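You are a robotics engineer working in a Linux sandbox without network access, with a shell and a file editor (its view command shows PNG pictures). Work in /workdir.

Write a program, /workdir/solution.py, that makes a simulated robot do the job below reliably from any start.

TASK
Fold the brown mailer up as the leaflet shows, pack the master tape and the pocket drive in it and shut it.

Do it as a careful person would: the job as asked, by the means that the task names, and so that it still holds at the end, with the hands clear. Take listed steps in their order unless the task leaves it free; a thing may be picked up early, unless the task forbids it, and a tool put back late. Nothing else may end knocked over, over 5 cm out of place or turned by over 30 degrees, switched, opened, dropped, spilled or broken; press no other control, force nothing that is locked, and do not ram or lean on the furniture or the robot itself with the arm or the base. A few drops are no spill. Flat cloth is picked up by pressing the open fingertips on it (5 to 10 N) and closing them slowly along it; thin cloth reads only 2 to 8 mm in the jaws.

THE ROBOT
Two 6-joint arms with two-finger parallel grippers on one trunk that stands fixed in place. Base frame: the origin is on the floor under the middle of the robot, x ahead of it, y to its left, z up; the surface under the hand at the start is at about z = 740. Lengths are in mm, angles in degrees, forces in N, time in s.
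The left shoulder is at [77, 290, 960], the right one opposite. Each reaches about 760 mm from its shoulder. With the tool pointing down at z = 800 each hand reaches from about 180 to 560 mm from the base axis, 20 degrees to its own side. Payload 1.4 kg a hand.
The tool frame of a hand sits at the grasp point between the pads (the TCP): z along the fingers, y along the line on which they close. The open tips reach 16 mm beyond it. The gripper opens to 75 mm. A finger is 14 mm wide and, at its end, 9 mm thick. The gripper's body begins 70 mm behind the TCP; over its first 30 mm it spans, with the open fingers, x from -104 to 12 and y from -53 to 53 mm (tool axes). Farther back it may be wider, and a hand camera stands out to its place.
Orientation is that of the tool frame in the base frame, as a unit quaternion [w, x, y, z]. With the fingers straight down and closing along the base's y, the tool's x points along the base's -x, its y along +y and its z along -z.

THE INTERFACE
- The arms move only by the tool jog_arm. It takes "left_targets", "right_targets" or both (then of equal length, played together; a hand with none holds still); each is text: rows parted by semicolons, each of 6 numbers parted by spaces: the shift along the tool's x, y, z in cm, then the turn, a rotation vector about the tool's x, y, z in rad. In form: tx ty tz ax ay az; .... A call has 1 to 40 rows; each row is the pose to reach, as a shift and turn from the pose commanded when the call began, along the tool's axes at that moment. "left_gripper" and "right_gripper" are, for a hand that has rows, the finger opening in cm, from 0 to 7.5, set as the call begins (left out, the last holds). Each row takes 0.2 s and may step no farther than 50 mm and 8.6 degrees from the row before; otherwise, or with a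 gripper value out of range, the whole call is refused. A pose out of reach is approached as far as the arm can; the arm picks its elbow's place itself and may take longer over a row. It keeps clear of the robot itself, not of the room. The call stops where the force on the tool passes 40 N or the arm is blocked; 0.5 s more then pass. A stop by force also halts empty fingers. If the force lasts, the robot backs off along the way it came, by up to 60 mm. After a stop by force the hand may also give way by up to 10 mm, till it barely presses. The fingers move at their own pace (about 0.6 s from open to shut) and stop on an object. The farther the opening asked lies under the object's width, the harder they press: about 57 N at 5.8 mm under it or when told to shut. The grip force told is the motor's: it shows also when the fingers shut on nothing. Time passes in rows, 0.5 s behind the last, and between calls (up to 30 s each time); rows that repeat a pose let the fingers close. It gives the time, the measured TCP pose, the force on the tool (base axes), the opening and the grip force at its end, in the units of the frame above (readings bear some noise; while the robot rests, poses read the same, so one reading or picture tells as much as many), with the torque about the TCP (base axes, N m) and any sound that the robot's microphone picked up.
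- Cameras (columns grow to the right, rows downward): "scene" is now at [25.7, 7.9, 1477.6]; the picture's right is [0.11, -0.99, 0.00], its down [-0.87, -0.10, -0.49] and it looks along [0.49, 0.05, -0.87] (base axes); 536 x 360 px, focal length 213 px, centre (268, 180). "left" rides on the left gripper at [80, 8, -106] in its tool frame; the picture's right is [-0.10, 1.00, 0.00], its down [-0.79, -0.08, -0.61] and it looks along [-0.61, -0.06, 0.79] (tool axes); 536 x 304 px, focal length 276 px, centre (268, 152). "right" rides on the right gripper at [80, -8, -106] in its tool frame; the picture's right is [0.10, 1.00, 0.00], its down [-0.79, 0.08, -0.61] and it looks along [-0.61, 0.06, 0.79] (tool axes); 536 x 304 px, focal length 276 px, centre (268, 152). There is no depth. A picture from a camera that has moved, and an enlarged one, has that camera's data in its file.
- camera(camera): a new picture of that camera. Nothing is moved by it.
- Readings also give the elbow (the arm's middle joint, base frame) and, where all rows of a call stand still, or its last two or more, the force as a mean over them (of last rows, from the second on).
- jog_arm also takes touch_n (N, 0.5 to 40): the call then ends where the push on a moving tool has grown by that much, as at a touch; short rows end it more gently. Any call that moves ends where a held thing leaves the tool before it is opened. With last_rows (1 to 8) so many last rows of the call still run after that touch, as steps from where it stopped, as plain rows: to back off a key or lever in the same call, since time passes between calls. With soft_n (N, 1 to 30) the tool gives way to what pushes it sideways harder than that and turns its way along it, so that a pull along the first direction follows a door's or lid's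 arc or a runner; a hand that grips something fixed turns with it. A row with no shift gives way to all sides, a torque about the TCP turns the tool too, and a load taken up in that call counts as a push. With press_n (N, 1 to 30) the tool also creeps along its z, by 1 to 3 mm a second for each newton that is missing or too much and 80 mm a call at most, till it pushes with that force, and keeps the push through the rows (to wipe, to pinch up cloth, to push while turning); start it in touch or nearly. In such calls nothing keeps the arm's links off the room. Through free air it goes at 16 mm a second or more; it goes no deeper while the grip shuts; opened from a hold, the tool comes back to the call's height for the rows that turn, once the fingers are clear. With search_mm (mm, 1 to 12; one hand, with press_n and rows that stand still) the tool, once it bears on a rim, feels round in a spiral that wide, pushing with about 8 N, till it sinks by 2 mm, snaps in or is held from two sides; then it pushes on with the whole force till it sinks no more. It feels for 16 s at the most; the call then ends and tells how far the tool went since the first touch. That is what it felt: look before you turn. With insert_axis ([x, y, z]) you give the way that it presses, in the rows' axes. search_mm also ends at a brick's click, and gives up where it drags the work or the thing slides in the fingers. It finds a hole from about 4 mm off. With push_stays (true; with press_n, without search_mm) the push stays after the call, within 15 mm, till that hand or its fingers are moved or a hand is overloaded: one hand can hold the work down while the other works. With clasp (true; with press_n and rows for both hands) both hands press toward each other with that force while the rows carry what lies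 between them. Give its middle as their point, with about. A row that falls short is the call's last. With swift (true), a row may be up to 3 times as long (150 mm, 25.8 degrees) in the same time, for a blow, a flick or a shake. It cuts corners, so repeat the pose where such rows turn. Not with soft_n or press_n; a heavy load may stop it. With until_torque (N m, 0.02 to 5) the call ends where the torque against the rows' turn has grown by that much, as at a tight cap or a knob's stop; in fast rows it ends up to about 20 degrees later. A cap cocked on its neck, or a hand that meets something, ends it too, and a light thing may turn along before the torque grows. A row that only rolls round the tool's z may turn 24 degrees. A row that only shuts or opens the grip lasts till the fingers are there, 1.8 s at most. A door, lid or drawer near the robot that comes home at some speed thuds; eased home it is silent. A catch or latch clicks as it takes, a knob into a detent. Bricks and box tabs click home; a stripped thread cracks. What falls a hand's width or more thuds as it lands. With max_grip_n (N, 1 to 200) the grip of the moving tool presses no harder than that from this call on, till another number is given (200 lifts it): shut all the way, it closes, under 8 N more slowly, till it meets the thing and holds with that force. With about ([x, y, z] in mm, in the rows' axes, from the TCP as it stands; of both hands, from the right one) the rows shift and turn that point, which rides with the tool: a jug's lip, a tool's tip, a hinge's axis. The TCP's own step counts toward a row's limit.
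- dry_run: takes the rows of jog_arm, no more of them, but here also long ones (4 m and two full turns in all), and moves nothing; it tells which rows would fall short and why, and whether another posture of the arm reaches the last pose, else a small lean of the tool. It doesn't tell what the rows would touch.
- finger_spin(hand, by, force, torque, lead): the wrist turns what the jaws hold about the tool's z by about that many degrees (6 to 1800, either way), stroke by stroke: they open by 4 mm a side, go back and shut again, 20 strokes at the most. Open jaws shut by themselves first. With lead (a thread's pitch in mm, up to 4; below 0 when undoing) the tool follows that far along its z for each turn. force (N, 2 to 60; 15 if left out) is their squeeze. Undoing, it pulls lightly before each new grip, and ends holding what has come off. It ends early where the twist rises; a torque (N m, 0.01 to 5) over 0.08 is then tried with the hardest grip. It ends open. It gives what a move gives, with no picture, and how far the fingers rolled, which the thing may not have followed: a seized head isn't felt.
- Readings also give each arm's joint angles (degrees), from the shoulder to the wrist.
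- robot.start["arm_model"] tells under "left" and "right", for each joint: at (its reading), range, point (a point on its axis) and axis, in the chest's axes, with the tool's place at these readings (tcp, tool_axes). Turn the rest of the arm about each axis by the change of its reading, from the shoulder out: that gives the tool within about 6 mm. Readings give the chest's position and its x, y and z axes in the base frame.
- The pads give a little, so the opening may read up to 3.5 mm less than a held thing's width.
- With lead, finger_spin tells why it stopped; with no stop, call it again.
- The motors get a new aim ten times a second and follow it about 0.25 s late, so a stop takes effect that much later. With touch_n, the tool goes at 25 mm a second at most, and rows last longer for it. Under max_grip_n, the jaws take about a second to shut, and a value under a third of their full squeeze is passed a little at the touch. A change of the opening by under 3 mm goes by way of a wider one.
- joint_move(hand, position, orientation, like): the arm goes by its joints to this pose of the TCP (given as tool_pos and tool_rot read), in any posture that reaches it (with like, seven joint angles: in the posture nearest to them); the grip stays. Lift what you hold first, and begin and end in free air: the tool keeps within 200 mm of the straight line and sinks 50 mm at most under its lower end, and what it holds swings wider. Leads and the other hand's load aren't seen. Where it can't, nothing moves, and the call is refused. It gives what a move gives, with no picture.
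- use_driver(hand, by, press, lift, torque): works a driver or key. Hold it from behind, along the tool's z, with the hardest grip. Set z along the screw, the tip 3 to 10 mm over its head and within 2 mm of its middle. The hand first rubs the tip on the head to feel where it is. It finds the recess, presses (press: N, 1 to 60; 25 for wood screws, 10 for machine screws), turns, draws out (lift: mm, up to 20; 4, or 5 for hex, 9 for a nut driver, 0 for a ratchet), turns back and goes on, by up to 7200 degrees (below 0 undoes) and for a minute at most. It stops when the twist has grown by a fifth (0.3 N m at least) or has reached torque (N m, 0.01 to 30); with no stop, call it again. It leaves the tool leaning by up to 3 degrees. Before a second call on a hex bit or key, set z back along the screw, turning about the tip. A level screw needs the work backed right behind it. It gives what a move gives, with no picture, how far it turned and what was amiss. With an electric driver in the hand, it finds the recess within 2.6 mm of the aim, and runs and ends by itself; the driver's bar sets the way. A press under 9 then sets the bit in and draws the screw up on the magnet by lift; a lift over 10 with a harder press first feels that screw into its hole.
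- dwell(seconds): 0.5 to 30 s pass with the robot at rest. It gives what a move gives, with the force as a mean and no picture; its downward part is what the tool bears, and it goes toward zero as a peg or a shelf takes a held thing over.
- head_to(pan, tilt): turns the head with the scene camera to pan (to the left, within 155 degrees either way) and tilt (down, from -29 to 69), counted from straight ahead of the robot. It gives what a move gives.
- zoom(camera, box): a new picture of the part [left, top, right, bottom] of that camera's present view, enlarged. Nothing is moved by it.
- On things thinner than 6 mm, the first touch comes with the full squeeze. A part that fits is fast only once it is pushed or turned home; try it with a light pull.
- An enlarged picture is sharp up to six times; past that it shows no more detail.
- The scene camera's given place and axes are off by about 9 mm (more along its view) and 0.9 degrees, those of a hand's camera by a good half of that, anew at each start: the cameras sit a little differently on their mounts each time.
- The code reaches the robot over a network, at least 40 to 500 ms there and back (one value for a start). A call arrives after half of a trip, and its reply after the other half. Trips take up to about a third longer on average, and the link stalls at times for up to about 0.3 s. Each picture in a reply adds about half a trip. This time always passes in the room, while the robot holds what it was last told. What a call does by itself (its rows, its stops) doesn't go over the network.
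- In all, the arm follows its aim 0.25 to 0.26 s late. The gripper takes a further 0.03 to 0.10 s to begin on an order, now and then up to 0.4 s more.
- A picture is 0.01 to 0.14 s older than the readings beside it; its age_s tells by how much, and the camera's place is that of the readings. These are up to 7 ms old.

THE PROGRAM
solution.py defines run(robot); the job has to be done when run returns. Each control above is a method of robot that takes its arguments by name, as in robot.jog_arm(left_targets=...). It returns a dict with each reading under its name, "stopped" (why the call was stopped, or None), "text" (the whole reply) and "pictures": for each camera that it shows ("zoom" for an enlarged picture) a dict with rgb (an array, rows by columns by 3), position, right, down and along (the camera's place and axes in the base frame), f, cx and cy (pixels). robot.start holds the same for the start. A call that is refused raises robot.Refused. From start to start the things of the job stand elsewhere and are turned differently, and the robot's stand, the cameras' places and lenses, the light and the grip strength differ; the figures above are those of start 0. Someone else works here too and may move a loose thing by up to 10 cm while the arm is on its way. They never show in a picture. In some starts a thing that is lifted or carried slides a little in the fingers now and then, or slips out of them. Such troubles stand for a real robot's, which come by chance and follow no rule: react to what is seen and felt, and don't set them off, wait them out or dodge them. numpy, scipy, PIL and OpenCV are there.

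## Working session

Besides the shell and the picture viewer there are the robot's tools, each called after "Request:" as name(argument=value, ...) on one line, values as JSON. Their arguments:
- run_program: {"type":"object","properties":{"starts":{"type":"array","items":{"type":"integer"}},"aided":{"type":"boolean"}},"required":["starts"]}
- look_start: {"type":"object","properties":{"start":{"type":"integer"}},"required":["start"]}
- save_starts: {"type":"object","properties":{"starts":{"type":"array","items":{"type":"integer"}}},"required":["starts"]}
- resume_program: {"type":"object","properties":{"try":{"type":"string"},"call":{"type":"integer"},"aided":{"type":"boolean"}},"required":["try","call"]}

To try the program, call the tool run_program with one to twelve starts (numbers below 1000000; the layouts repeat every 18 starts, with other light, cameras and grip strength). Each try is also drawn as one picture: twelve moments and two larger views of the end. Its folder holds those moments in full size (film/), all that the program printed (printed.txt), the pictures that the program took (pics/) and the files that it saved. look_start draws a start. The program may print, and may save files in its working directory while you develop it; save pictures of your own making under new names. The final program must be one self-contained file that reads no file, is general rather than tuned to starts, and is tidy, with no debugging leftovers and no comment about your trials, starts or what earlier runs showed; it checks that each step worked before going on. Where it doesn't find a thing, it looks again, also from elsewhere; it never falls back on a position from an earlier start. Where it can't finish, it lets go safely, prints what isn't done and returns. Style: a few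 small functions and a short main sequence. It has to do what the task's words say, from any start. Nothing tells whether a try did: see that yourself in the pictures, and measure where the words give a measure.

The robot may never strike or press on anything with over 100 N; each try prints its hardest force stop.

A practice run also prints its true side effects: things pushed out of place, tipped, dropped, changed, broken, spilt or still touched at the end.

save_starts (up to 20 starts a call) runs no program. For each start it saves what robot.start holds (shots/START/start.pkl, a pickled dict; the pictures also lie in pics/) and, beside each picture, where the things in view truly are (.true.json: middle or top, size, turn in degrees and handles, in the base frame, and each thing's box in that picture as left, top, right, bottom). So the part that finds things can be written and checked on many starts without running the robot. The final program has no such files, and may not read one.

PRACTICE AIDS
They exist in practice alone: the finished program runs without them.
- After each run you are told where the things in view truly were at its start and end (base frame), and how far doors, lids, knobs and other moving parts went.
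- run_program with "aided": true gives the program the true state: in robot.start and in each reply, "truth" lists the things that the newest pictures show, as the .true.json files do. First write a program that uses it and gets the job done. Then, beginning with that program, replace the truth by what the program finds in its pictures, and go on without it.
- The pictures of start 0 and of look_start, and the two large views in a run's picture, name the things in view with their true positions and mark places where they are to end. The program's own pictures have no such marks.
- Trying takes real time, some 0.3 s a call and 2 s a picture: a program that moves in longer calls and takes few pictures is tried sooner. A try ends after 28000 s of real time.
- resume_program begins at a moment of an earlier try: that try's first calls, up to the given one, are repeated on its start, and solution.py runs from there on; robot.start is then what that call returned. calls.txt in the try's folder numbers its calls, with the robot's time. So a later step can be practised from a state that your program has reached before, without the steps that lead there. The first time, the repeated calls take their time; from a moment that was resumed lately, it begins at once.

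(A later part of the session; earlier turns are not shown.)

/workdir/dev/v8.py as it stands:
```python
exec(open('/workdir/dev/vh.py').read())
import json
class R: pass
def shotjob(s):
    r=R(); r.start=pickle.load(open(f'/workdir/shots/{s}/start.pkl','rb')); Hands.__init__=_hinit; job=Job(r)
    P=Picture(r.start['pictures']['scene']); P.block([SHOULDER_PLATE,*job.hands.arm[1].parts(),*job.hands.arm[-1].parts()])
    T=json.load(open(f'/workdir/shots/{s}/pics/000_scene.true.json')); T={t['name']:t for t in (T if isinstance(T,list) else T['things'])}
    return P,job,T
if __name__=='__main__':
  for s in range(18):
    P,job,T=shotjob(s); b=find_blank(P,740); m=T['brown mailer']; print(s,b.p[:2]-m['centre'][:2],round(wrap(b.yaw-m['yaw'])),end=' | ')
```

```bash
cd /workdir; cat loc/sim.py; cat loc/t2.py
```

```text
"""My own rough MuJoCo stand-in for the robot and the mailer (design aid only)."""
import numpy as np, mujoco, cv2, os, sys
from scipy.spatial import ConvexHull
_d=os.path.dirname(os.path.abspath(__file__))
exec(open(_d+'/../dev/kin.py').read()); exec(open(_d+'/../dev/model.py').read())
def S(v,k=1e-3): return ' '.join('%.6g'%(x*k) for x in np.ravel(v))
def mir(P,sx=1,sy=1): return [(x*sx,y*sy) for x,y in P]
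def rect(x0,x1,y0,y1): return [(x0,y0),(x1,y0),(x1,y1),(x0,y1)]
EAR=[(80,55),(123,55),(127,59),(127,94),(102,109),(80,110.4)]
WING=[(72,115),(79,116),(90,120.5),(99,126.5),(107,134),(116,145),(124,157),(124,187.5),(72,205.5)]
TUCK=[(67.5,212.3),(67.5,251),(65.5,259),(60,265),(52,267)]
PAN={'floor':(None,(0,0),None,0,[rect(-74,74,-51.5,51.5)]+[mir(r,s) for s in(1,-1) for r in(rect(74,83.3,11,51.5),rect(74,83.3,-51.5,-11),rect(78.8,83.3,-11,11))]),
 'front wall':('floor',(0,-51.5),(-1,0,0),160,[rect(-80,80,-102,-51.5),[(-80,-102),(-6,-102),(-11,-112.3),(-80,-112.3)],[(80,-102),(6,-102),(11,-112.3),(80,-112.3)]]),
 'back wall':('floor',(0,51.5),(1,0,0),160,[rect(-80,80,51.5,112.3)]),
 'lid':('back wall',(0,112.3),(1,0,0),144,[rect(-72,72,112.3,212.3)]),
 'tuck flap':('lid',(0,212.3),(1,0,0),135,[TUCK+mir(TUCK,-1)])}
for n,s in(('right',1),('left',-1)):
    ax=(0,-s,0)
    PAN[n+' front ear']=('front wall',(80*s,0),ax,55,[mir(EAR,s,-1)])
    PAN[n+' back ear']=('back wall',(80*s,0),ax,55,[mir(EAR,s)])
    PAN[n+' lid wing']=('lid',(72*s,0),ax,90,[mir(WING,s)])
    PAN[n+' outer wall']=('floor',(83.3*s,0),ax,103,[mir([(83.3,-51.5),(89,-53),(144.3,-53),(144.3,53),(89,53),(83.3,51.5)],s)])
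    PAN[n+' wall top']=(n+' outer wall',(144.3*s,0),ax,98,[mir(rect(144.3,151.1,-49,49),s)])
    PAN[n+' inner wall']=(n+' wall top',(151.1*s,0),ax,98,[mir([(151.1,-49),(209.5,-45.5),(209.5,45.5),(151.1,49)],s)])
def boxv(x0,x1,y0,y1,z0,z1): return np.array([(x,y,z) for x in(x0,x1) for y in(y0,y1) for z in(z0,z1)],float)
def cylv(a,b,r,n=10):
    a=np.array(a,float);b=np.array(b,float);d=(b-a)/np.linalg.norm(b-a);u=np.cross(d,[.3,.5,.8]);u/=np.linalg.norm(u);v=np.cross(d,u)
    return np.array([e+r*(np.cos(t)*u+np.sin(t)*v) for e in(a,b) for t in np.arange(n)*2*np.pi/n])
def finger(s,tt=8.):
    lay=lambda z,x0,x1,t,y0=0,c=0:[(x0,s*y0,z),(x1,s*y0,z),(x0+c,s*t,z),(x1-c*.3,s*t,z)]
    return [np.array(lay(16,-7,7,tt)+lay(-4,-24,7,9.5,0,4)),np.array(lay(-4,-24,6.5,9.5,.3,4)+lay(-42,-66,8,18,2,6)+lay(-62,-70,9,22,3,6)),np.array(lay(-42,-66,-40,18,2)+lay(-54,-100,-40,18,3)+lay(-70,-100,9,22,3))]
def handv(side):
    return [np.r_[boxv(-104,12,-22,22,-100,-70),boxv(-80,-8,-53,53,-100,-74)],cylv((-44,0,-100),(-44,0,-195),30),boxv(70,100,8*side-13,8*side+13,-130,-102),boxv(0,75,8*side-5,8*side+5,-125,-115)]
from guard import gdist,DIRS
class Refused(Exception): pass
class Sim:
    Refused=Refused
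    def __init__(s,box=(340,0,-90),seed=0,err=0.,mu_t=.5,mu_c=.4,mu_f=1.,items=((330,-300,0),(440,-300,0)),tt=8.,tab=1.5,kscale=1.):
        s.rng=rng=np.random.default_rng(seed); s.kin={h:Kin(MODEL[h]) for h in('left','right')}; s.meshes={}; s.tabF=tab
        def G(name,V,cls,rgb,extra=''):
            s.meshes[name]=np.array(V,float); return f'<geom name="{name}" type="mesh" mesh="{name}" class="{cls}" rgba="{S(rgb,1)} 1" {extra}/>'
        def panel(n):
            par,piv,ax,L,polys=PAN[n]
            g=''.join(G(f'{n}#{i}',[(x,y,z) for x,y in P for z in(-1.5,1.5)],'card',(.85,.65,.4)) for i,P in enumerate(polys))
            j='<freejoint name="floor"/>' if par is None else f'<joint name="{n}" pos="{S([*piv,0])}" axis="{S(ax,1)}" range="-3.0 3.05" armature="2e-5" damping="{.006*L/160}" frictionloss="{.002*L/160}" stiffness="1"/>'
            pos=f'pos="{S([box[0],box[1],741.55])}" euler="0 0 {np.radians(box[2])}"' if par is None else ''
            return f'<body name="{n}" {pos}>{j}{g}'+''.join(panel(c) for c in PAN if PAN[c][0]==n)+'</body>'
        arms='';act='';eq=''
        for h,k in s.kin.items():
            side=1 if h=='left' else -1; T=lambda V:np.array(V)@k.R0.T+k.tcp; x=''
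            for i,(m,c) in enumerate(zip((.3,1.4,1.,.47,.4,.5),(k.pt[1],(k.pt[1]+k.pt[2])/2,(k.pt[2]+k.pt[3])/2,k.pt[3],k.pt[5],T([-44,0,-90])))):
                x+=f'<body name="{h}{i}" gravcomp="1"><inertial pos="{S(c)}" mass="{m}" diaginertia="{S([m*.002]*3,1)}"/><joint name="{h}{i}" pos="{S(k.pt[i])}" axis="{S(k.ax[i],1)}" ref="{k.at[i]}" range="{S(k.rng[i]+[-.03,.03],1)}" armature="{.032 if i<3 else .002}" frictionloss="{.6 if i<3 else .08}" damping="{5 if i<3 else 1}" solimpfriction=".999 .999 .001"/>'
                act+=f'<position name="{h}{i}" joint="{h}{i}" kp="{KP[i]}"/>'
                if i==2: x+=G(f'{h} forearm',cylv(k.pt[2],k.pt[3],32),h,(.9,.9,.9))
                if i==3: x+=G(f'{h} j4',cylv(k.pt[3]-k.ax[3]*55,k.pt[3]+k.ax[3]*55,28),h,(.3,.3,.3))+G(f'{h} j5',cylv(k.pt[4],k.pt[4]-k.ax[4]*55*np.sign(k.ax[4]@(k.pt[5]-k.pt[4])),30),h,(.3,.3,.3))
            x+=''.join(G(f'{h} '+nm,T(V),h,(.35,.35,.4)) for nm,V in zip(('body','motor','camera','stalk'),handv(side)))
            for f in(1,-1):
                x+=f'<body name="{h} f{f}" gravcomp="1"><inertial pos="{S(k.tcp)}" mass=".05" diaginertia="1e-4 1e-4 1e-4"/><joint name="{h} f{f}" type="slide" axis="{S(k.R0[:,1]*f,1)}" range="0 .0375" armature="1" damping="100" solreflimit=".004 1" solimplimit=".99 .999 .001"/>'+''.join(G(f'{h} finger{f}#{i}',T(V),h,(.3,.4,.6) if h=='left' else (.6,.35,.35),f'priority="1" friction="{mu_f} .003 .0001"') for i,V in enumerate(finger(f,tt)))+'</body>'
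            act+=f'<position name="{h} g" joint="{h} f1" kp="40000" forcerange="-114 114"/>'; eq+=f'<joint joint1="{h} f1" joint2="{h} f-1" solref=".004 1" solimp=".99 .999 .001"/>'
            arms+=x+'</body>'*6
        its=''.join(f'<body name="{n}" pos="{S([p[0],p[1],740.1+d[2]/2])}" euler="0 0 {np.radians(p[2])}"><freejoint name="{n}"/>'+G(n,boxv(*np.ravel([(-a/2,a/2) for a in d])),'item',c,f'mass="{m}"')+'</body>' for (n,d,c,m),p in zip((('master tape',(80,58,17),(.9,.3,.3),.05),('pocket drive',(88,46,16),(.2,.3,.9),.07)),items))
        card=panel('floor')
        xml=f'''<mujoco><compiler angle="radian"/><option timestep=".002" integrator="implicitfast" cone="elliptic" impratio="10" noslip_iterations="0"><flag multiccd="enable"/></option>
<default><geom solref=".004 1" solimp=".99 .999 .0005"/><default class="card"><geom density="170" friction="{mu_c}" contype="1" conaffinity="15"/></default><default class="item"><geom friction=".4" contype="1" conaffinity="15"/></default>
<default class="left"><geom contype="2" conaffinity="13" friction=".6"/></default><default class="right"><geom contype="4" conaffinity="11" friction=".6"/></default></default>
<asset>{"".join(f'<mesh name="{n}" vertex="{S(V)}"/>' for n,V in s.meshes.items())}</asset>
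<worldbody><geom name="table" type="plane" size="2 2 .1" pos="0 0 .74" friction="{mu_t}" contype="8" conaffinity="7"/>{card}{its}{arms}</worldbody><equality>{eq}</equality><actuator>{act}</actuator></mujoco>'''
        s.m=m=mujoco.MjModel.from_xml_string(xml); s.d=d=mujoco.MjData(m)
        s.H=[n for n in PAN if n!='floor']; s.hj=np.array([m.joint(n).id for n in s.H]); s.hq=m.jnt_qposadr[s.hj]; s.hv=m.jnt_dofadr[s.hj]
        s.L=np.array([PAN[n][3] for n in s.H])/160.*kscale; s.mx=np.zeros(len(s.H)); s.rest=np.zeros(len(s.H)); s.latched={'left':False,'right':False}
        s.aq={h:np.array([m.joint(f'{h}{i}').qposadr[0] for i in range(6)]) for h in s.kin}; s.ac={h:np.array([m.actuator(f'{h}{i}').id for i in range(6)]) for h in s.kin}
        s.off={h:np.radians(rng.normal(size=6)*[.3,.3,.3,1.5,1.5,1.5])*err for h in s.kin}
        s.aim={};s.cmd={};s.grip={h:75. for h in s.kin};s.g=dict(s.grip);s.gmax={h:57. for h in s.kin}
        for h,k in s.kin.items():
            s.cmd[h]=(np.array([300,200 if h=='left' else -200,960.]),np.diag([-1,1,-1.])); q,_=k.ik(*s.cmd[h],np.radians([30,10,90,75,90,30])); s.aim[h]=q
            d.qpos[s.aq[h]]=q+s.off[h]; d.ctrl[s.ac[h]]=q+s.off[h]
            for f in(1,-1): d.joint(f'{h} f{f}').qpos=.0375
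        s.faces={}; s.film=[]; s.filmdt=None; s.nextfilm=0; s.sound=[]; s.hits={}; s.views=None; s.maxF=0
        s.wait(.1); s.start=s.read(); s.start['arm_model']=MODEL
    def creases(s):
        a=s.d.qpos[s.hq]; s.mx=np.maximum(s.mx,np.abs(a))
        w=np.radians(np.minimum(np.maximum(np.degrees(s.mx),16),16.8+.32*np.degrees(s.mx)))
        s.rest=np.clip(s.rest,a-w,a+w)
        s.rest+=(a-s.rest)*.008*.011*(np.abs(a-s.rest)>.5*w)
        Mp=np.interp(np.degrees(s.mx),[0,30,90,140],[.25,.25,.19,.235]); k=np.minimum(1.7,Mp/np.maximum(np.minimum(s.mx,w),1e-3))
        s.m.jnt_stiffness[s.hj]=k*s.L; s.m.qpos_spring[s.hq]=s.rest
    def tabs(s):
        d=s.d; fl=d.body('floor'); R=fl.xmat.reshape(3,3); d.qfrc_applied[:]=0
        for n,sg in(('left',-1),('right',1)):
            b=d.body(n+' inner wall'); P=b.xpos+b.xmat.reshape(3,3)@[.2115*sg,0,0]; p=R.T@(P-fl.xpos)*1000; x=p[0]*sg; F=0
            if p[2]<3 and 60<x<85:
                if x>75.5 and not s.latched[n]: s.latched[n]=True; s.sound.append('click')
                if s.latched[n]: F=np.clip((76.4-x)*3,-15,15)
                elif x>66: F=-s.tabF
            else: s.latched[n]=False
            if F:
                for bb,sn in((b,1),(fl,-1)): mujoco.mj_applyFT(s.m,d,R[:,0]*sg*F*sn,np.zeros(3),P,bb.id,d.qfrc_applied)
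    def wait(s,t):
        m,d=s.m,s.d
        for _ in range(int(round(t/.008))):
            for h in s.kin:
                d.ctrl[s.ac[h]]+=(s.aim[h]+s.off[h]-d.ctrl[s.ac[h]])*.008/.13
                s.g[h]+=np.clip(s.grip[h]-s.g[h],-1,1); a=m.actuator(h+' g'); d.ctrl[a.id]=(s.g[h] if s.g[h]>.1 else -6)/2000; a.forcerange=[-2*s.gmax[h],2*s.gmax[h]]
            s.creases(); s.tabs(); mujoco.mj_step(m,d,4)
            if s.filmdt and d.time>=s.nextfilm: s.nextfilm=d.time+s.filmdt; s.snap()
        s.note_hits()
    def contacts(s,minF=.15,skip=True):
        out={}; f=np.zeros(6)
        for i in range(s.d.ncon):
            c=s.d.contact[i]; a,b=sorted(s.m.geom(g).name for g in c.geom); mujoco.mj_contactForce(s.m,s.d,i,f)
            if skip and 'table' in(a,b) and not any(w in a+b for w in('finger','camera','body')): continue
            sh=lambda n:n if 'finger' in n else n.split('#')[0]
            out[sh(a),sh(b)]=out.get((sh(a),sh(b)),0)+f[0]
        return {k:round(v,1) for k,v in out.items() if v>minF}
    def note_hits(s):
        for (a,b),v in s.contacts(.3).items():
            if any(w in a+'|'+b for w in('camera','stalk','body','motor',' j4',' j5','forearm')) or ('finger' in a and 'finger' in b): s.hits[a,b]=max(s.hits.get((a,b),0),v)
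    def watch(s):
        W={}
        for name,V in s.meshes.items():
            b=s.d.body(int(s.m.geom(name).bodyid[0])); k=name.split('#')[0]
            k=''.join(w[0] for w in k.split()) if k in PAN and k!='floor' else name.replace('left ','L.').replace('right ','R.') if name[:5] in('left ','right') and k not in PAN else k
            W.setdefault(k,[]).append(V@b.xmat.reshape(3,3).T+b.xpos*1000)
        W['plate']=[boxv(22,178,-400,400,847,853)]
        for h,side in(('left','L'),('right','R')): W[side+'.j4']=[np.concatenate(W[side+'.j4']).mean(0)+(np.concatenate(W[side+'.j4'])-np.concatenate(W[side+'.j4']).mean(0))*1.15]
        P={k:np.float32(np.concatenate(v))@DIRS.T for k,v in W.items()}; hs=[k for k in P if k[1:2]=='.']; cs=[k for k in P if k not in hs]
        D=(np.array([P[k].min(0) for k in hs])[:,None]-np.array([P[k].max(0) for k in cs])[None]).max(2); near=s.__dict__.setdefault('near',{})
        for i,h in enumerate(hs):
            fin='finger' in h; key=h[:2]+('f' if fin else h[2:])
            for j,c in enumerate(cs):
                if D[i,j]<(25 if c=='plate' else 3 if fin else 14) and not(fin and c=='floor'): near[key,c]=min(near.get((key,c),99),D[i,j])
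            z=np.concatenate(W[h])[:,2].min()-740
            if not fin and z<14: near[key,'table']=min(near.get((key,'table'),99),z)
    def opening(s,h): return float(s.d.joint(h+' f1').qpos[0]+s.d.joint(h+' f-1').qpos[0])*1000
    def true_tool(s,h): return s.kin[h].fk(s.d.qpos[s.aq[h]])
    def box(s): b=s.d.body('floor'); return b.xpos*1000,b.xmat.reshape(3,3).copy()
    def angles(s): return dict(zip(s.H,np.degrees(s.d.qpos[s.hq])))
    def truth(s):
        T=[]
        for n,b in(('brown mailer','floor'),('master tape',)*2,('pocket drive',)*2):
            b=s.d.body(b);R=b.xmat.reshape(3,3); T.append(dict(name=n,centre=(b.xpos*1000).round(1).tolist(),yaw=round(float(np.degrees(np.arctan2(R[1,0],R[0,0]))),1),tilt=round(float(np.degrees(np.arccos(min(1,R[2,2])))))))
        return T+[dict(name='brown mailer '+n,now=round(float(a),1)) for n,a in s.angles().items()]
    def F(s,h):
        k=s.kin[h]; q=s.d.qpos[s.aq[h]]; w=np.array([1,1,1,6,6,6.])
        return -np.linalg.lstsq(jac(k,q,np.zeros(3)).T*w[:,None],KP*(s.d.ctrl[s.ac[h]]-q)*w,rcond=None)[0]
    def read(s,stopped=None):
        r=dict(time_s=s.d.time,stopped=stopped,text='sound: '+' '.join(s.sound) if s.sound else '',truth=s.truth(),pictures={}); s.sound=[]
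        for h,k in s.kin.items():
            q=s.d.qpos[s.aq[h]]-s.off[h]; p,R=k.fk(q)
            r.update({h+'_tool_pos':p.tolist(),h+'_tool_rot':R2q(R),h+'_contact_force':s.F(h).round(1).tolist(),h+'_opening':round(s.opening(h),1),h+'_grasp_force':abs(float(s.d.actuator(h+' g').force[0]))/2,h+'_joint angles':np.degrees(np.insert(q,2,0)).tolist()})
        return r
    def jog_arm(s,**a):
        s.wait(.12); rows={}
        for h in s.kin:
            if h+'_targets' in a:
                v=np.array([[float(x) for x in r.split()] for r in a[h+'_targets'].split(';')]); p0,R0=s.cmd[h]
                rows[h]=[(p0+R0@r[:3]*10,R0@rv(r[3:])) for r in v]; assert len(v)<=40
                for (p,R),(p2,R2) in zip([s.cmd[h]]+rows[h],rows[h]):
                    if np.linalg.norm(p2-p)>50.01 or np.linalg.norm(log(R.T@R2))>.1502: raise Refused('step')
                if h+'_gripper' in a: s.grip[h]=a[h+'_gripper']*10
                if 'max_grip_n' in a: s.gmax[h]=min(57,a['max_grip_n'])
        for i in range(max(map(len,rows.values()))):
            p0=dict(s.cmd)
            for t in(.5,1):
                for h,v in rows.items():
                    (pa,Ra),(pb,Rb)=p0[h],v[i]; s.cmd[h]=(pa+(pb-pa)*t,Ra@rv(log(Ra.T@Rb)*t)); s.aim[h],_=s.kin[h].ik(*s.cmd[h],s.aim[h])
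                s.wait(.1)
                if t==1:
                    s.watch()
                    g=gdist(s.kin,s.aim['left'],s.aim['right']); s.guard=min(getattr(s,'guard',(99,'')),g)
                for h in rows:
                    f=np.linalg.norm(s.F(h)); s.maxF=max(s.maxF,f)
                    if f>45:
                        for g in rows: s.aim[g]=s.d.qpos[s.aq[g]]-s.off[g]; s.cmd[g]=s.kin[g].fk(s.aim[g])
                        s.wait(.5); return s.read('force')
        s.wait(.5); return s.read()
    def dwell(s,seconds):
        s.wait(min(seconds,1))
        for _ in range(int(max(0,seconds-1)/.008)): s.creases()
        return s.read()
    def joint_move(s,hand,position,orientation,like=None):
        from scipy.spatial.transform import Rotation
        h=hand; w,x,y,z=orientation; s.cmd[h]=(np.array(position,float),Rotation.from_quat([x,y,z,w]).as_matrix()); q0=s.aim[h]; q,_=s.kin[h].ik(*s.cmd[h],q0)
        for t in np.linspace(0,1,10): s.aim[h]=q0+(q-q0)*t; s.wait(.1)
        s.wait(.4); return s.read()
    def camera(s,camera): r=s.read(); r['pictures'][camera]=None; return r
    def zoom(s,camera,box): r=s.read(); r['pictures']['zoom']=None; return r
    def save(s):
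        import copy
        return copy.deepcopy((s.d.qpos,s.d.qvel,s.d.ctrl,s.d.time,s.mx,s.rest,s.aim,s.cmd,s.grip,s.g,s.gmax,s.latched))
    def restore(s,st):
        import copy
        qp,qv,ct,s.d.time,s.mx,s.rest,s.aim,s.cmd,s.grip,s.g,s.gmax,s.latched=copy.deepcopy(st); s.d.qpos[:]=qp;s.d.qvel[:]=qv;s.d.ctrl[:]=ct; s.wait(.02); s.start=s.read(); s.start['arm_model']=MODEL
    def preset(s,**mx):
        """name=(max angle reached[, present angle]); names by initials"""
        for i,n in enumerate(s.H):
            v=mx.get(''.join(w[0] for w in n.split()))
            if v is None: continue
            v=np.ravel(v); s.mx[i]=np.radians(v[0]); s.rest[i]=np.radians(max(0,.68*v[0]-16.8)); s.d.qpos[s.hq[i]]=np.radians(v[1]) if len(v)>1 else s.rest[i]
        s.wait(.2); s.start=s.read(); s.start['arm_model']=MODEL
    def render(s,az,el,at=(0,0,50),span=380,W=400,Hh=300):
        """az 0: seen from the box's front"""
        o,B=s.box(); yaw=np.arctan2(B[1,0],B[0,0]); B=rot((0,0,1),yaw); a,e=np.radians([az,el])
        f=B@[-np.sin(a)*np.cos(e),np.cos(a)*np.cos(e),-np.sin(e)]; r=B@[np.cos(a),np.sin(a),0]; dn=np.cross(f,r); c=o+B@at; k=W/span
        im=np.full((Hh,W,3),(200,215,205),np.uint8); zb=np.full((Hh,W),1e9,'f'); ids=np.zeros((Hh,W),np.int32); n=0; light=np.array([-.3,.45,.85])
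        for name,V in s.meshes.items():
            if name not in s.faces:
                h=ConvexHull(V); F={}
                for sx,eq in zip(h.simplices,h.equations): F.setdefault(tuple(eq.round(2)),set()).update(sx)
                s.faces[name]=[(np.array(e[:3]),np.array(list(ix))) for e,ix in F.items()]
            g=s.m.geom(name); b=s.d.body(int(g.bodyid[0])); R=b.xmat.reshape(3,3); P=V@R.T+b.xpos*1000-c; U=np.c_[P@r*k+W/2,P@dn*k+Hh/2]; D=P@f
            for fi,(nr,ix) in enumerate(s.faces[name]):
                nw=R@nr; n+=1
                if nw@f>-.02: continue
                u=U[ix]; x0,y0=np.maximum(np.floor(u.min(0)).astype(int),0); x1,y1=np.minimum(np.ceil(u.max(0)).astype(int)+1,[W,Hh])
                if x1<=x0 or y1<=y0: continue
                mk=np.zeros((y1-y0,x1-x0),np.uint8); cv2.fillConvexPoly(mk,cv2.convexHull(((u-[x0,y0])*16).astype(np.int32)),1,8,4)
                yy,xx=np.mgrid[y0:y1,x0:x1]; z=np.clip(D[ix[0]]-((xx-u[0,0])*(nw@r)+(yy-u[0,1])*(nw@dn))/k/(nw@f),D[ix].min(),D[ix].max())
                w=(mk>0)&(z<zb[y0:y1,x0:x1]); zb[y0:y1,x0:x1][w]=z[w]; ids[y0:y1,x0:x1][w]=b.id
                col=g.rgba[2::-1]*(.62+.38*(nw@light))*255
                if name.split('#')[0] in PAN and nr[2]<-.5: col=col*[.8,.8,.9]
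                im[y0:y1,x0:x1][w]=np.clip(col,0,255)
        ed=np.zeros((Hh,W),bool); ed[1:]|=ids[1:]!=ids[:-1]; ed[:,1:]|=ids[:,1:]!=ids[:,:-1]; im[ed]=im[ed]//2
        cv2.putText(im,'%.1f'%s.d.time,(2,12),0,.4,(0,0,0)); return im
    def snap(s,tag=''):
        ims=[s.render(*v) for v in (s.views or [(25,35)])]; cv2.putText(ims[0],str(tag),(45,12),0,.45,(0,0,160)); s.film+=ims
    def sheet(s,cols=4,path=None):
        F=s.film+[s.film[0]*0]*(-len(s.film)%cols); cv2.imwrite(path or _d+'/../pics/s.png',np.vstack([np.hstack(F[i:i+cols]) for i in range(0,len(F),cols)])); s.film=[]
exec(open('/workdir/loc/h.py').read())
import os
s=Sim(box=eval(os.environ.get("B","(365,12,-48)")),items=((430,-350,0),(540,-350,0)),mu_t=.42); s.auto=1; s.views=eval(os.environ.get("V","[(70,25,(0,30,80),520)]"))
exec(open(sys.argv[1]).read())
try: run(s)
finally: s.sheet()
```

View /workdir/start0/pics/000_scene.png

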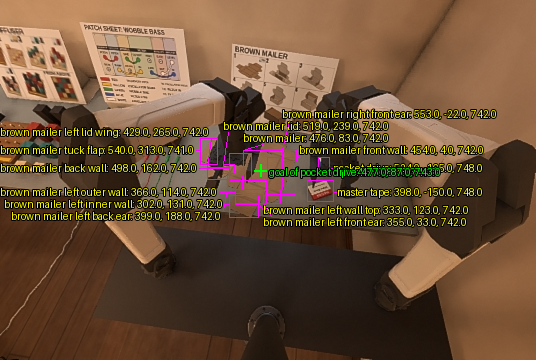

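```bash
cd /workdir; cat dev/vh.py; sed -i 's/print(s,b.p/builtins.print(s,b.p/' dev/v8.py; time python3 dev/v8.py; cat dev/log.sh; cat dev/pk.py; cat loc/h.py
```

```text
import glob,pickle,sys,os,time
SRC=os.environ.get('SRC','/workdir/src')
for f in ['a_core','b_model','c_see','m_job','x_dev']: exec(compile(open(f'{SRC}/{f}.py').read(),f,'exec'))
for f in sorted(glob.glob(SRC+'/[op]_*.py')): exec(compile(open(f).read(),f,'exec'))
def load(f):
    rgb,free,p,R,fo,c,bp,bR,ang,T=pickle.load(open(f,'rb'))
    P=Picture(dict(rgb=rgb,right=R[:,0],down=R[:,1],along=R[:,2],position=p,f=fo,cx=c[0]+.5,cy=c[1]+.5)); P.free=np.float32(free)
    job=Job.__new__(Job); job.box=Frame(bp,bR); job.angle=dict(ang); job.items={}
    return P,job,T
def overlay(P,job,k=1):
    frames=P.seen(job.panels()); im=cv2.resize(np.uint8(np.clip(P.rgb[...,::-1]*1.2,0,255)),None,fx=k,fy=k,interpolation=cv2.INTER_CUBIC); e=Edges(P,frames); e.match(frames,3)
    for (u,v),w in zip((e.pixels(frames)+.5)*k-.5,e.weight):
        if 0<=u<im.shape[1]-1 and 0<=v<im.shape[0]-1: im[int(round(v)),int(round(u))]=(0,255,0) if w>.25 else (255,0,255)
    return im
def sheet(ims,cols):
    ims=ims+[ims[0]*0]*(-len(ims)%cols); cv2.imwrite('/workdir/pics/s.png',np.vstack([np.hstack(ims[i:i+cols]) for i in range(0,len(ims),cols)]))
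0 [10. -1.] 1 | 1 [ 2. -7.] 2 | 2 [25.  8.] -1 | 3 [-17. -10.] 0 | 4 [-13.  22.] 1 | 5 [ 8. -4.] -2 | 6 [-11.  17.] 0 | 7 [-2. 15.] -1 | 8 [ 6. 10.] 0 | 9 [-11.  23.] -1 | 10 [20. -2.] 1 | 11 [-28.  -3.] 1 | 12 [-4.  8.] 2 | 13 [-6. -9.] -1 | 14 [-6.  6.] -1 | 15 [-5. -9.] 1 | 16 [ 8. -2.] -1 | 17 [5. 0.] 2 | #!/bin/bash
# usage: dev/log.sh RUN [grep -v pattern] [width]
for d in /workdir/runs/$1*; do echo "== $(basename $d)"; grep -Ev "^(view|calibrated|scene|away|MARK${2:+|$2})" $d/log.txt | sed -E 's/ +/ /g; s/\[ /[/g; s/box \[([0-9]+ -?[0-9]+) [0-9]+\]/[\1]/; s/ op -?0\.[0-9]//g; s/([0-9])\.[0-9]?([] ])/\1\2/g' | cut -c1-${3:-200}; done
import pickle,glob,sys,cv2,numpy as np
# usage: pk.py RUN pattern cols scale [first last]
fs=sorted(glob.glob(f'/workdir/runs/{sys.argv[1]}*/{sys.argv[2]}*.pkl')); cols=int(sys.argv[3]); k=float(sys.argv[4])
if len(sys.argv)>5: fs=[f for f in fs if int(sys.argv[5])<=int(f[-7:-4])<=int(sys.argv[6])]
ims=[]
for f in fs:
    d=pickle.load(open(f,'rb')); im=np.ascontiguousarray(d[0][...,::-1]); im=np.uint8(255*(im/255.)**.8); im=cv2.resize(im,None,fx=k,fy=k,interpolation=cv2.INTER_AREA)
    cv2.putText(im,f[-7:-4],(3,14),0,.5,(0,255,255)); ims.append(im)
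H=max(i.shape[0] for i in ims); ims=[np.pad(i,((0,H-i.shape[0]),(0,0),(0,0))) for i in ims]; ims+=[ims[0]*0]*(-len(ims)%cols)
cv2.imwrite('/workdir/pics/s.png',np.vstack([np.hstack(ims[i:i+cols]) for i in range(0,len(ims),cols)]))
import sys,time,glob,pickle; sys.path.insert(0,'/workdir/loc')
import sim as SM
from sim import Sim
def _rd(s,stopped=None,_o=Sim.read):
    r=_o(s,stopped); r['chest position']=[0,0,960]; r['chest axes']=[[1,0,0],[0,1,0],[0,0,1]]; return r
Sim.read=_rd
MODEL=SM.MODEL; STATE=None
for f in ['a_core','b_model','c_see','m_job','x_dev']+[p[13:-3] for p in sorted(glob.glob('/workdir/src/[op]_*.py'))]: exec(compile(open(f'/workdir/src/{f}.py').read(),f,'exec'))
FLEX=0.
def look(job,unsure=None,reach=24):
    job.hands.note(job.robot.dwell(.3)); m=TRUTH['brown mailer']; job.box=Frame([*m['centre'][:2],740],turn(Z,m['yaw'])); job.angle={n:TRUTH[n]['now'] for n in job.angle}; job.fit=1; looked(job)
Job.hand_picture=lambda job,side: None
def resume(s,name):
    st,A=pickle.load(open(f'/workdir/loc/{name}.pkl','rb')); s.restore(st); return resumed(s,A)
def fresh(s):
    job=Job(s); look(job); return job
real	0m29.962s
user	0m29.309s
sys	0m0.445s
```

```bash
cd /workdir; ls runs/040_start12 runs/040_start12/film; cat runs/040_start12/log.txt | cut -c1-260 | head -150
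```

```text
runs/040_start12:
calls.txt
film
film.png
hand183.pkl
hand186.pkl
hand189.pkl
hand192.pkl
hand195.pkl
hand198.pkl
hand203.pkl
hand205.pkl
hand207.pkl
hand209.pkl
hand211.pkl
hand213.pkl
item034.pkl
item041.pkl
item043.pkl
item050.pkl
log.txt
look031.pkl
look031.png
look051.pkl
look051.png
look057.pkl
look057.png
look063.pkl
look063.png
look074.pkl
look074.png
look084.pkl
look084.png
look088.pkl
look088.png
look095.pkl
look095.png
look099.pkl
look099.png
look103.pkl
look103.png
look110.pkl
look110.png
look121.pkl
look121.png
look131.pkl
look131.png
look148.pkl
look148.png
look165.pkl
look165.png
look176.pkl
look176.png
look216.pkl
look216.png
look217.pkl
look217.png
marks.pkl
pics
printed.txt
scene032.pkl
solution.py

runs/040_start12/film:
00_0s.png
01_24s.png
02_65s.png
03_75s.png
04_91s.png
05_113s.png
06_153s.png
07_203s.png
08_253s.png
09_318s.png
10_418s.png
11_507s.png
view 1 275 0.93 [-6.5  8.6 -4.3  1.2 -0.9  0.8]
view 1 247 0.95 [-5.   9.7 -5.6  0.8 -1.3  1.4]
view 1 225 0.88 [ -1.1  -0.5 -11.8   0.9   0.    1.9]
view 1 284 0.87 [-7.6  0.6 -4.9  1.  -0.5  0.5]
view 1 245 0.94 [-6.2 10.  -2.8  1.4 -1.6  0.3]
view -1 273 0.95 [-15.7  -4.6  12.4  -4.   -1.4  -0.6]
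view -1 276 0.95 [-11.9  -7.2  16.   -3.6  -1.7   0.5]
view -1 307 0.86 [-8.9 12.2 25.  -2.5  1.9  2.7]
view -1 315 0.93 [-21.9  10.3  11.8  -4.9   1.3  -2. ]
view -1 207 0.97 [-12.4  -6.5   9.9  -3.2  -1.6  -1.3]
calibrated [  5.5  -5.4   0.    0.7   0.2  -0.2   0.2  -1.4   0.2  -1.   -0.5  -2.3   1.2   0.1  -0.1   0.1  -9.5   1.8  -1.2  -0.2  -0.    0.5   3.8  -0.5  -0.5   1.   -3.4 -11.4   0.   -0.1   0.3  12.3   2.3
  -3. ] rms 0.66
scene [-3.9 -7.2  3.5 -0.3 -0.2  0. ]
look      #31 fit 0.84 box [372.1   3.4 740.7] -79.4 err [-5.9  1.4] 0.6 tilt 0 
MARK cal 31
item master tape [363.0, -278.0, 748.0] -73.0 0 False
slid master tape #37 t=85 box [378   2 741] -80/0  R [ 394.  -106.7   17.9] F [ 1.8 -0.7 -6.9] op 0.0
item master tape [347.0, -408.0, 748.0] -73.0 0 False
item pocket drive [552.0, -222.0, 748.0] 9.0 0 False
slid pocket drive #46 t=101 box [378   2 741] -80/0  R [417.6  17.7  17.7] F [ 1.8 -1.7 -7.3] op 0.0
item pocket drive [473.0, -405.0, 748.0] 8.0 0 False
look      #51 fit 0.82 box [372.1   3.5 740.7] -79.4 err [-5.9  1.5] 0.6 tilt 0 
dragged   #54 t=118 box [374  11 741] -53/0  R [101.1 -28.3   4.5] F [-0.5  2.5 -6.3] op 0.0 L [-114.8   76.4    1.6] F [-2.6 -1.7 -3.1] op 0.1
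look      #57 fit 0.90 box [367.8  11.9 740.7] -53.1 err [-6.2  0.9] -0.1 tilt 0 
dragged   #60 t=132 box [367   9 742] -49/0  R [ 73.  -70.7   3.8] F [ 0.5 -1.2 -5.8] op 0.0 L [-105.6   84.7    3.9] F [-1.4 -2.1 -5.2] op 0.1
look      #63 fit 0.92 box [360.8   9.7 740.7] -49.2 err [-6.2  1.7] -0.2 tilt 0 
touch     #69 t=153 box [367   8 741] -49/0 fw=-0 R [  25.6 -119.4   -2.5] F [ 0.1  7.3 -3.4] op 0.0 L [ 0.8 19.8  3.3] F [  0.9  -3.1 -17. ] op 0.1
lift      #70 t=156 box [367   8 741] -49/0 fw=45 R [  26.3 -101.2   40.7] F [ 0.3  8.2 -1.5] op 0.0 L [ 1.2 20.2  3.1] F [  0.8  -3.2 -16.9] op 0.1
away      #73 t=165 box [367   8 742] -49/0  LIMIT {'left': (11, [25.0, 66.0, 38.0, 88.0, 61.0, -28.0])}
look      #74 fit 0.89 box [361.4   9.6 740.7] -48.8 err [-5.6  1.6] 0.2 tilt 0 fw=19(19)
over      #80 t=188 box [367   8 741] -49/0 fw=138 l=0 llw=0 R [ 28.  -15.2  35.1] F [-0.2  3.9 -6.3] op 0.0 L [-8.  62.7  2.8] F [  0.6  -2.2 -14. ] op 0.1
rest      #81 t=191 box [367   8 741] -49/0 fw=81 l=0 llw=0 R [ 25.4 -86.   79.3] F [ 0.2 -0.6  1.2] op 0.0 L [-8.  62.6  2.9] F [  0.6  -2.2 -14.1] op 0.1
away      #83 t=198 box [367   8 742] -49/0  LIMIT {'left': (24, [20.0, 74.0, 22.0, 88.0, 62.0, -33.0])}
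look      #84 fit 0.82 box [361.5   9.5 740.7] -48.8 err [-5.5  1.5] 0.2 tilt 0 fw=81(81)
MARK front 84
look      #88 fit 0.73 box [361.6   9.6 740.7] -48.8 err [-5.4  1.6] 0.2 tilt 0 fw=81(81)
touch     #91 t=214 box [367   8 741] -49/0 bw=0 L [-89.  204.4  -2.2] F [ 1.8 -6.7 -3.6] op 0.1 R [-19.9   3.5   5.8] F [ -0.1   2.3 -17.8] op 0.0
lift      #92 t=218 box [367   8 741] -49/0 bw=3 L [-84.8 120.5 108.5] F [ 0.1 -0.5  1.5] op 0.1 R [-19.9   3.5   5.8] F [ -0.2   2.3 -17.8] op 0.0
look      #95 fit 0.75 box [361.6   9.7 740.7] -48.8 err [-5.4  1.7] 0.2 tilt 0 fw=81(81)
away      #98 t=230 box [368   8 744] -49/3 
look      #99 fit 0.84 box [362.4   9.6 740.7] -48.7 err [-5.6  1.6] 0.3 tilt 3 fw=85(81)
look      #103 fit 0.76 box [361.    9.4 740.7] -49.0 err [-7.   1.4] 0.0 tilt 0 fw=81(81)
touch     #106 t=247 box [368   8 741] -49/0 bw=3 L [-87.6 204.6  -2.2] F [ 2.  -6.5 -3.9] op 0.1 R [-17.3   7.3   5.8] F [ -0.1   2.4 -17.4] op 0.0
lift      #107 t=250 box [368   8 741] -49/0 bw=42 L [-87.7 148.  114.5] F [ 1.7 -5.2 -1.2] op 0.1 R [-17.3   7.3   5.8] F [ -0.1   2.4 -17.4] op 0.0
look      #110 fit 0.69 box [361.9   9.8 740.7] -48.8 err [-6.1  1.8] 0.2 tilt 0 fw=80(81) bw=10(11)
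over      #117 t=282 box [367   8 742] -49/0 bw=12? l=9 llw=38 L [-96.7 -53.9  71. ] F [ 0.6 -0.2 -1.4] op 0.1 R [139.5   0.6   3.9] F [ -0.3  -1.  -17. ] op 0.0 LIMIT {'right': (16, [20.0, 78.0, 21.0, 88.0, 67.0, -24.0])}
rest      #118 t=285 box [367   8 742] -49/0 bw=78 l=1 llw=25 L [-93.1 127.2 151.6] F [-2.1 -0.3  2.6] op 0.1 R [139.5   0.6   3.9] F [ -0.3  -1.  -17. ] op 0.0
away      #120 t=291 box [367   8 742] -49/0  LIMIT {'right': (0, [13.0, 61.0, 39.0, 88.0, 68.0, -28.0])}
look      #121 fit 0.49 box [361.7   9.8 740.7] -48.6 err [-5.3  1.8] 0.4 tilt 0 fw=78(79) bw=79(78)
MARK back 121
carried   #126 t=305 box [371  23 742] -91/0  L [-26.8 -57.1  31.7] F [ 0.  -0.3  0.7] op 2.6
look      #131 fit 0.62 box [365.9  24.9 740.7] -90.4 err [-5.1  0.9] 0.6 tilt 0 fw=77(78?) bw=76(76?)
MARK square 131
grip      #135 t=321 box [373  24 742] -91/0 fw=77 L [-45.4 -59.9  35.3] F [  1.8   3.8 -14.4] op 2.5
ear       #138 t=334 box [373  24 742] -91/0 rbe=134 fw=77 bw=64 R [59.4 39.1 25.3] F [-2.8  1.2 -0.9] op 0.0 L [-45.7 -59.5  35.2] F [  1.8   3.7 -14.3] op 2.5
rest      #139 t=336 box [373  24 742] -91/0 rbe=76 fw=77 bw=65 R [118.7  19.5  92.7] F [ 3.  -1.1  2.6] op 0.0 L [-45.7 -59.5  35.2] F [  1.8   3.6 -14.2] op 2.5
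ear       #142 t=350 box [378  27 742] -90/0 rfe=160 fw=77 bw=66 R [ 56.5 -33.1  20.5] F [-2.8 -1.3 -2.4] op 0.0 L [-46.8 -56.2  35.4] F [  1.8   3.1 -13.6] op 2.5
rest      #143 t=352 box [378  27 742] -90/0 rfe=92 fw=77 bw=66 R [123.  -20.3  91.1] F [ 0.2 -0.1  0.6] op 0.0 L [-46.8 -56.1  35.4] F [  1.7   3.  -13.6] op 2.5
away      #147 t=360 box [378  27 741] -90/0 
look      #148 fit 0.57 box [372.4  28.1 740.7] -89.5 err [-5.6  1.1] 0.5 tilt 0 fw=76(77?) bw=67(66?) rfe=91(92) rbe=75(76?)
MARK earsright 148
grip      #152 t=371 box [377  28 742] -89/0 fw=76 R [ 46.8 -58.4  36.7] F [ -1.4   2.9 -14.9] op 2.5
ear       #155 t=384 box [380  25 743] -91/2 lbe=137 fw=78 bw=69 L [-64.5  42.6  24.4] F [ 4.3  1.3 -1. ] op 0.0 R [ 47.2 -56.9  36.9] F [ -1.4   2.6 -14.7] op 2.5
rest      #156 t=386 box [380  25 742] -90/0 lbe=78 fw=76 bw=69 L [-122.6   21.    96.8] F [0.1 0.1 0.2] op 0.0 R [ 47.2 -56.8  36.9] F [ -1.4   2.6 -14.7] op 2.5
ear       #159 t=400 box [389  21 742] -92/0 lfe=165 fw=74 bw=69 L [-59.1 -31.3  21.3] F [ 4.3 -1.  -3.9] op 0.0 R [ 48.9 -50.6  36.7] F [ -1.1   1.2 -12.8] op 2.5
rest      #160 t=403 box [389  22 742] -92/0 lfe=95 fw=74 bw=69 L [-122.1  -20.2   92.1] F [-0.3 -0.2  0.9] op 0.0 R [ 48.9 -50.5  36.7] F [ -1.1   1.2 -12.8] op 2.5
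away      #164 t=411 box [391  22 741] -91/0 
look      #165 fit 0.56 box [384.9  23.5 740.7] -91.0 err [-6.1  1.5] -0.0 tilt 0 fw=73(74?) bw=69(69?) rfe=92(92) rbe=75(76?) lfe=94(95) lbe=102(78)
MARK earsleft 165
touch     #172 t=427 box [392  22 742] -92/0 row=1 R [215.7 -28.6  -2.2] F [-5.5  0.  -3.3] op 0.2 L [-40.3 -61.3  33.9] F [  1.8   4.8 -13.5] op 2.5
lift      #173 t=431 box [392  22 741] -92/0 row=43 R [158.2 -27.5  99.4] F [-2.2 -0.1 -0.7] op 0.2 L [-40.3 -61.1  33.9] F [  1.8   4.8 -13.4] op 2.5
look      #176 fit 0.57 box [386.6  22.9 740.7] -91.1 err [-5.4  0.9] 0.9 tilt 0 fw=73(74) bw=70(69) rfe=93(92) rbe=76(76) row=10(14) rwt=7(-0) lfe=94(95) lbe=102(78)
roll 9 7  #178 t=440 box [392  22 741] -92/0 row=14 rwt=-0 riw=-0 R [247.1 -19.4   4.6] F [-1.7 -0.1  0.2] op 61.6
roll 23 21 #179 t=442 box [392  22 741] -92/0 row=28 rwt=6 riw=5 R [230.4 -17.6  43.6] F [-2.7 -0.2  0.8] op 61.6
roll 36 29 #180 t=444 box [392  22 741] -92/0 row=41 rwt=12 riw=11 R [198.7 -11.6  70.2] F [-1.2 -0.   0.2] op 61.6
roll 49 29 #181 t=445 box [393  22 741] -92/0 row=55 rwt=12 riw=11 R [171.5  -7.7  84.7] F [-0.8  0.2  0.2] op 61.7
roll 63 29 #183 t=446 box [393  22 742] -92/0 row=70 rwt=9 riw=8 R [146.4  -3.4  94.3] F [-0.5  0.3  0.2] op 61.8
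roll 76 29 #184 t=448 box [393  22 742] -92/0 row=86 rwt=5 riw=4 R [122.2  -2.2  98. ] F [-1.2  0.5 -0.8] op 61.8
roll 90 29 #186 t=450 box [393  22 741] -92/0 row=93 rwt=11 riw=9 R [101.5  -1.7  94.2] F [-1.3  0.8 -1.6] op 61.8
roll 90 44 #187 t=452 box [393  22 741] -92/0 row=96 rwt=18 riw=13 R [89.2 -1.1 88. ] F [-2.1  0.9 -3. ] op 61.7
roll 90 59 #189 t=453 box [393  22 741] -92/0 row=96 rwt=34 riw=13 R [80.8 -0.7 80.2] F [-1.   0.5 -2.9] op 61.8
roll 90 75 #190 t=455 box [393  22 741] -92/0 row=95 rwt=52 riw=13 R [74.6 -0.5 69.9] F [-0.1  0.4 -2.8] op 61.9
roll 90 90 #192 t=456 box [393  22 741] -92/0 row=95 rwt=59 riw=24 R [74.2  0.5 61.2] F [-0.3  1.1 -4.7] op 61.9
roll 90 105 #193 t=457 box [393  22 741] -92/0 row=94 rwt=62 riw=48 R [75.1 -0.9 50.8] F [ 0.1  0.7 -4. ] op 61.9
roll 90 121 #195 t=458 box [393  22 741] -92/0 row=86 rwt=64 riw=58 R [70.   0.3 43.8] F [ 1.3  0.4 -3.4] op 61.9
roll 90 136 #196 t=460 box [393  22 741] -92/0 row=88 rwt=60 riw=84 R [79.9 -2.2 32.4] F [ 1.7  0.  -2.4] op 62.3
roll 90 152 #198 t=461 box [393  22 741] -92/0 row=89 rwt=58 riw=93 R [85.4 -0.7 30.5] F [ 2.5  0.7 -4.1] op 62.3
shut48 clicks 0 #203 t=468 box [389  -5 741] -90/0 row=88 rwt=52 riw=90 fw=73 bw=68 R [88.  -3.4 15.1] F [ 0.7 -0.1 -0.7] op 48.1
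shut34 clicks 0 #205 t=470 box [390  -1 742] -91/0 row=89 rwt=50 riw=106 fw=73 bw=68 R [89.2 -5.7 12.4] F [ 0.4 -0.1 -0.1] op 33.7
shut22 clicks 0 #207 t=472 box [392   6 743] -91/1 row=90 rwt=50 riw=114 fw=74 bw=68 R [87.8 -3.3 13.3] F [ 0.2 -0.  -0.3] op 23.8
shut14 clicks 0 #209 t=474 box [391  11 742] -91/1 row=90 rwt=49 riw=122 fw=74 bw=68 R [84.9 -4.7 12.9] F [ 0.3 -0.2 -0.2] op 16.6
shut0 clicks 0 #211 t=476 box [389  21 742] -91/0 row=90 rwt=56 riw=124 fw=74 bw=68 R [79.7 -5.1 12.4] F [ 0.  -0.2 -0.2] op 8.3
open      #212 t=478 box [394   7 742] -90/0 row=80 rwt=35 riw=82 fw=74 bw=68 R [76.5 -3.4 14.6] F [ 0.3 -0.  -0.4] op 62.4
away      #215 t=485 box [ 271 -259  846] -29/51 
look      #216 fit 0.07 box [403.3  38.8 740.7] -90.6 err [132.3 297.8] -61.6 tilt 51 fw=73(81) bw=70(67) rfe=93(81) rbe=76(76) row=96(24) rwt=24(25) riw=108(79) lfe=94(92) lbe=102(78)
look      #217 fit 0.13 box [310.   10.3 740.7] -90.4 err [ 39.  269.3] -61.4 tilt 51 fw=75(81) bw=70(67) rfe=94(81) rbe=76(76) row=80(24) rwt=20(25) riw=64(79) lfe=94(92) lbe=102(78)
MARK sideright 217
  TEXT#221 right hand out of reach, approached as far as the arm can: row 3 (row 3: the arm would meet the robot's body; short by 4.0 mm and 1.0 degrees)
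FAILED a move was cut short #221 t=503 box [246 -76 654] 33/79  R [ 76.  -76.6  10.4] F [0. 0. 0.] op 57.6 L [-258.4   -2.8  189.4] F [0. 0. 0.] op 29.6
  TEXT#224 right hand out of reach, approached as far as the arm can: row 4 (row 4: the arm would meet the robot's body; short by 11.0 mm and 0.0 degrees)
a move was cut short
MARK packed 224
```

```bash
cd /workdir; grep -h "as far as" runs/0[34]*/log.txt | cut -c1-400 | head -12; grep -h "STOPPED" runs/0[34]*/log.txt | sort | uniq -c | head; grep -c . runs/040_start12/calls.txt; sed -n 75,84p runs/040_start12/calls.txt | cut -c1-200; cat runs/040_start12/printed.txt | head
```

```text
  TEXT#71 left hand out of reach, approached as far as the arm can: row 1 (row 1: the arm would meet the other arm; short by 3.0 mm and 0.0 degrees)
  TEXT#221 right hand out of reach, approached as far as the arm can: row 3 (row 3: the arm would meet the robot's body; short by 4.0 mm and 1.0 degrees)
  TEXT#224 right hand out of reach, approached as far as the arm can: row 4 (row 4: the arm would meet the robot's body; short by 11.0 mm and 0.0 degrees)
  TEXT#54 left hand out of reach, approached as far as the arm can: row 19 (row 19: the arm would meet the robot's body; short by 3.0 mm and 1.0 degrees)
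224
75 170.3 s jog_arm
76 171.7 s jog_arm
77 173.4 s jog_arm
78 177.4 s jog_arm
79 181.7 s jog_arm
80 188.5 s dwell
81 191.1 s jog_arm
82 193.9 s jog_arm
83 197.6 s jog_arm
84 198.0 s zoom
```

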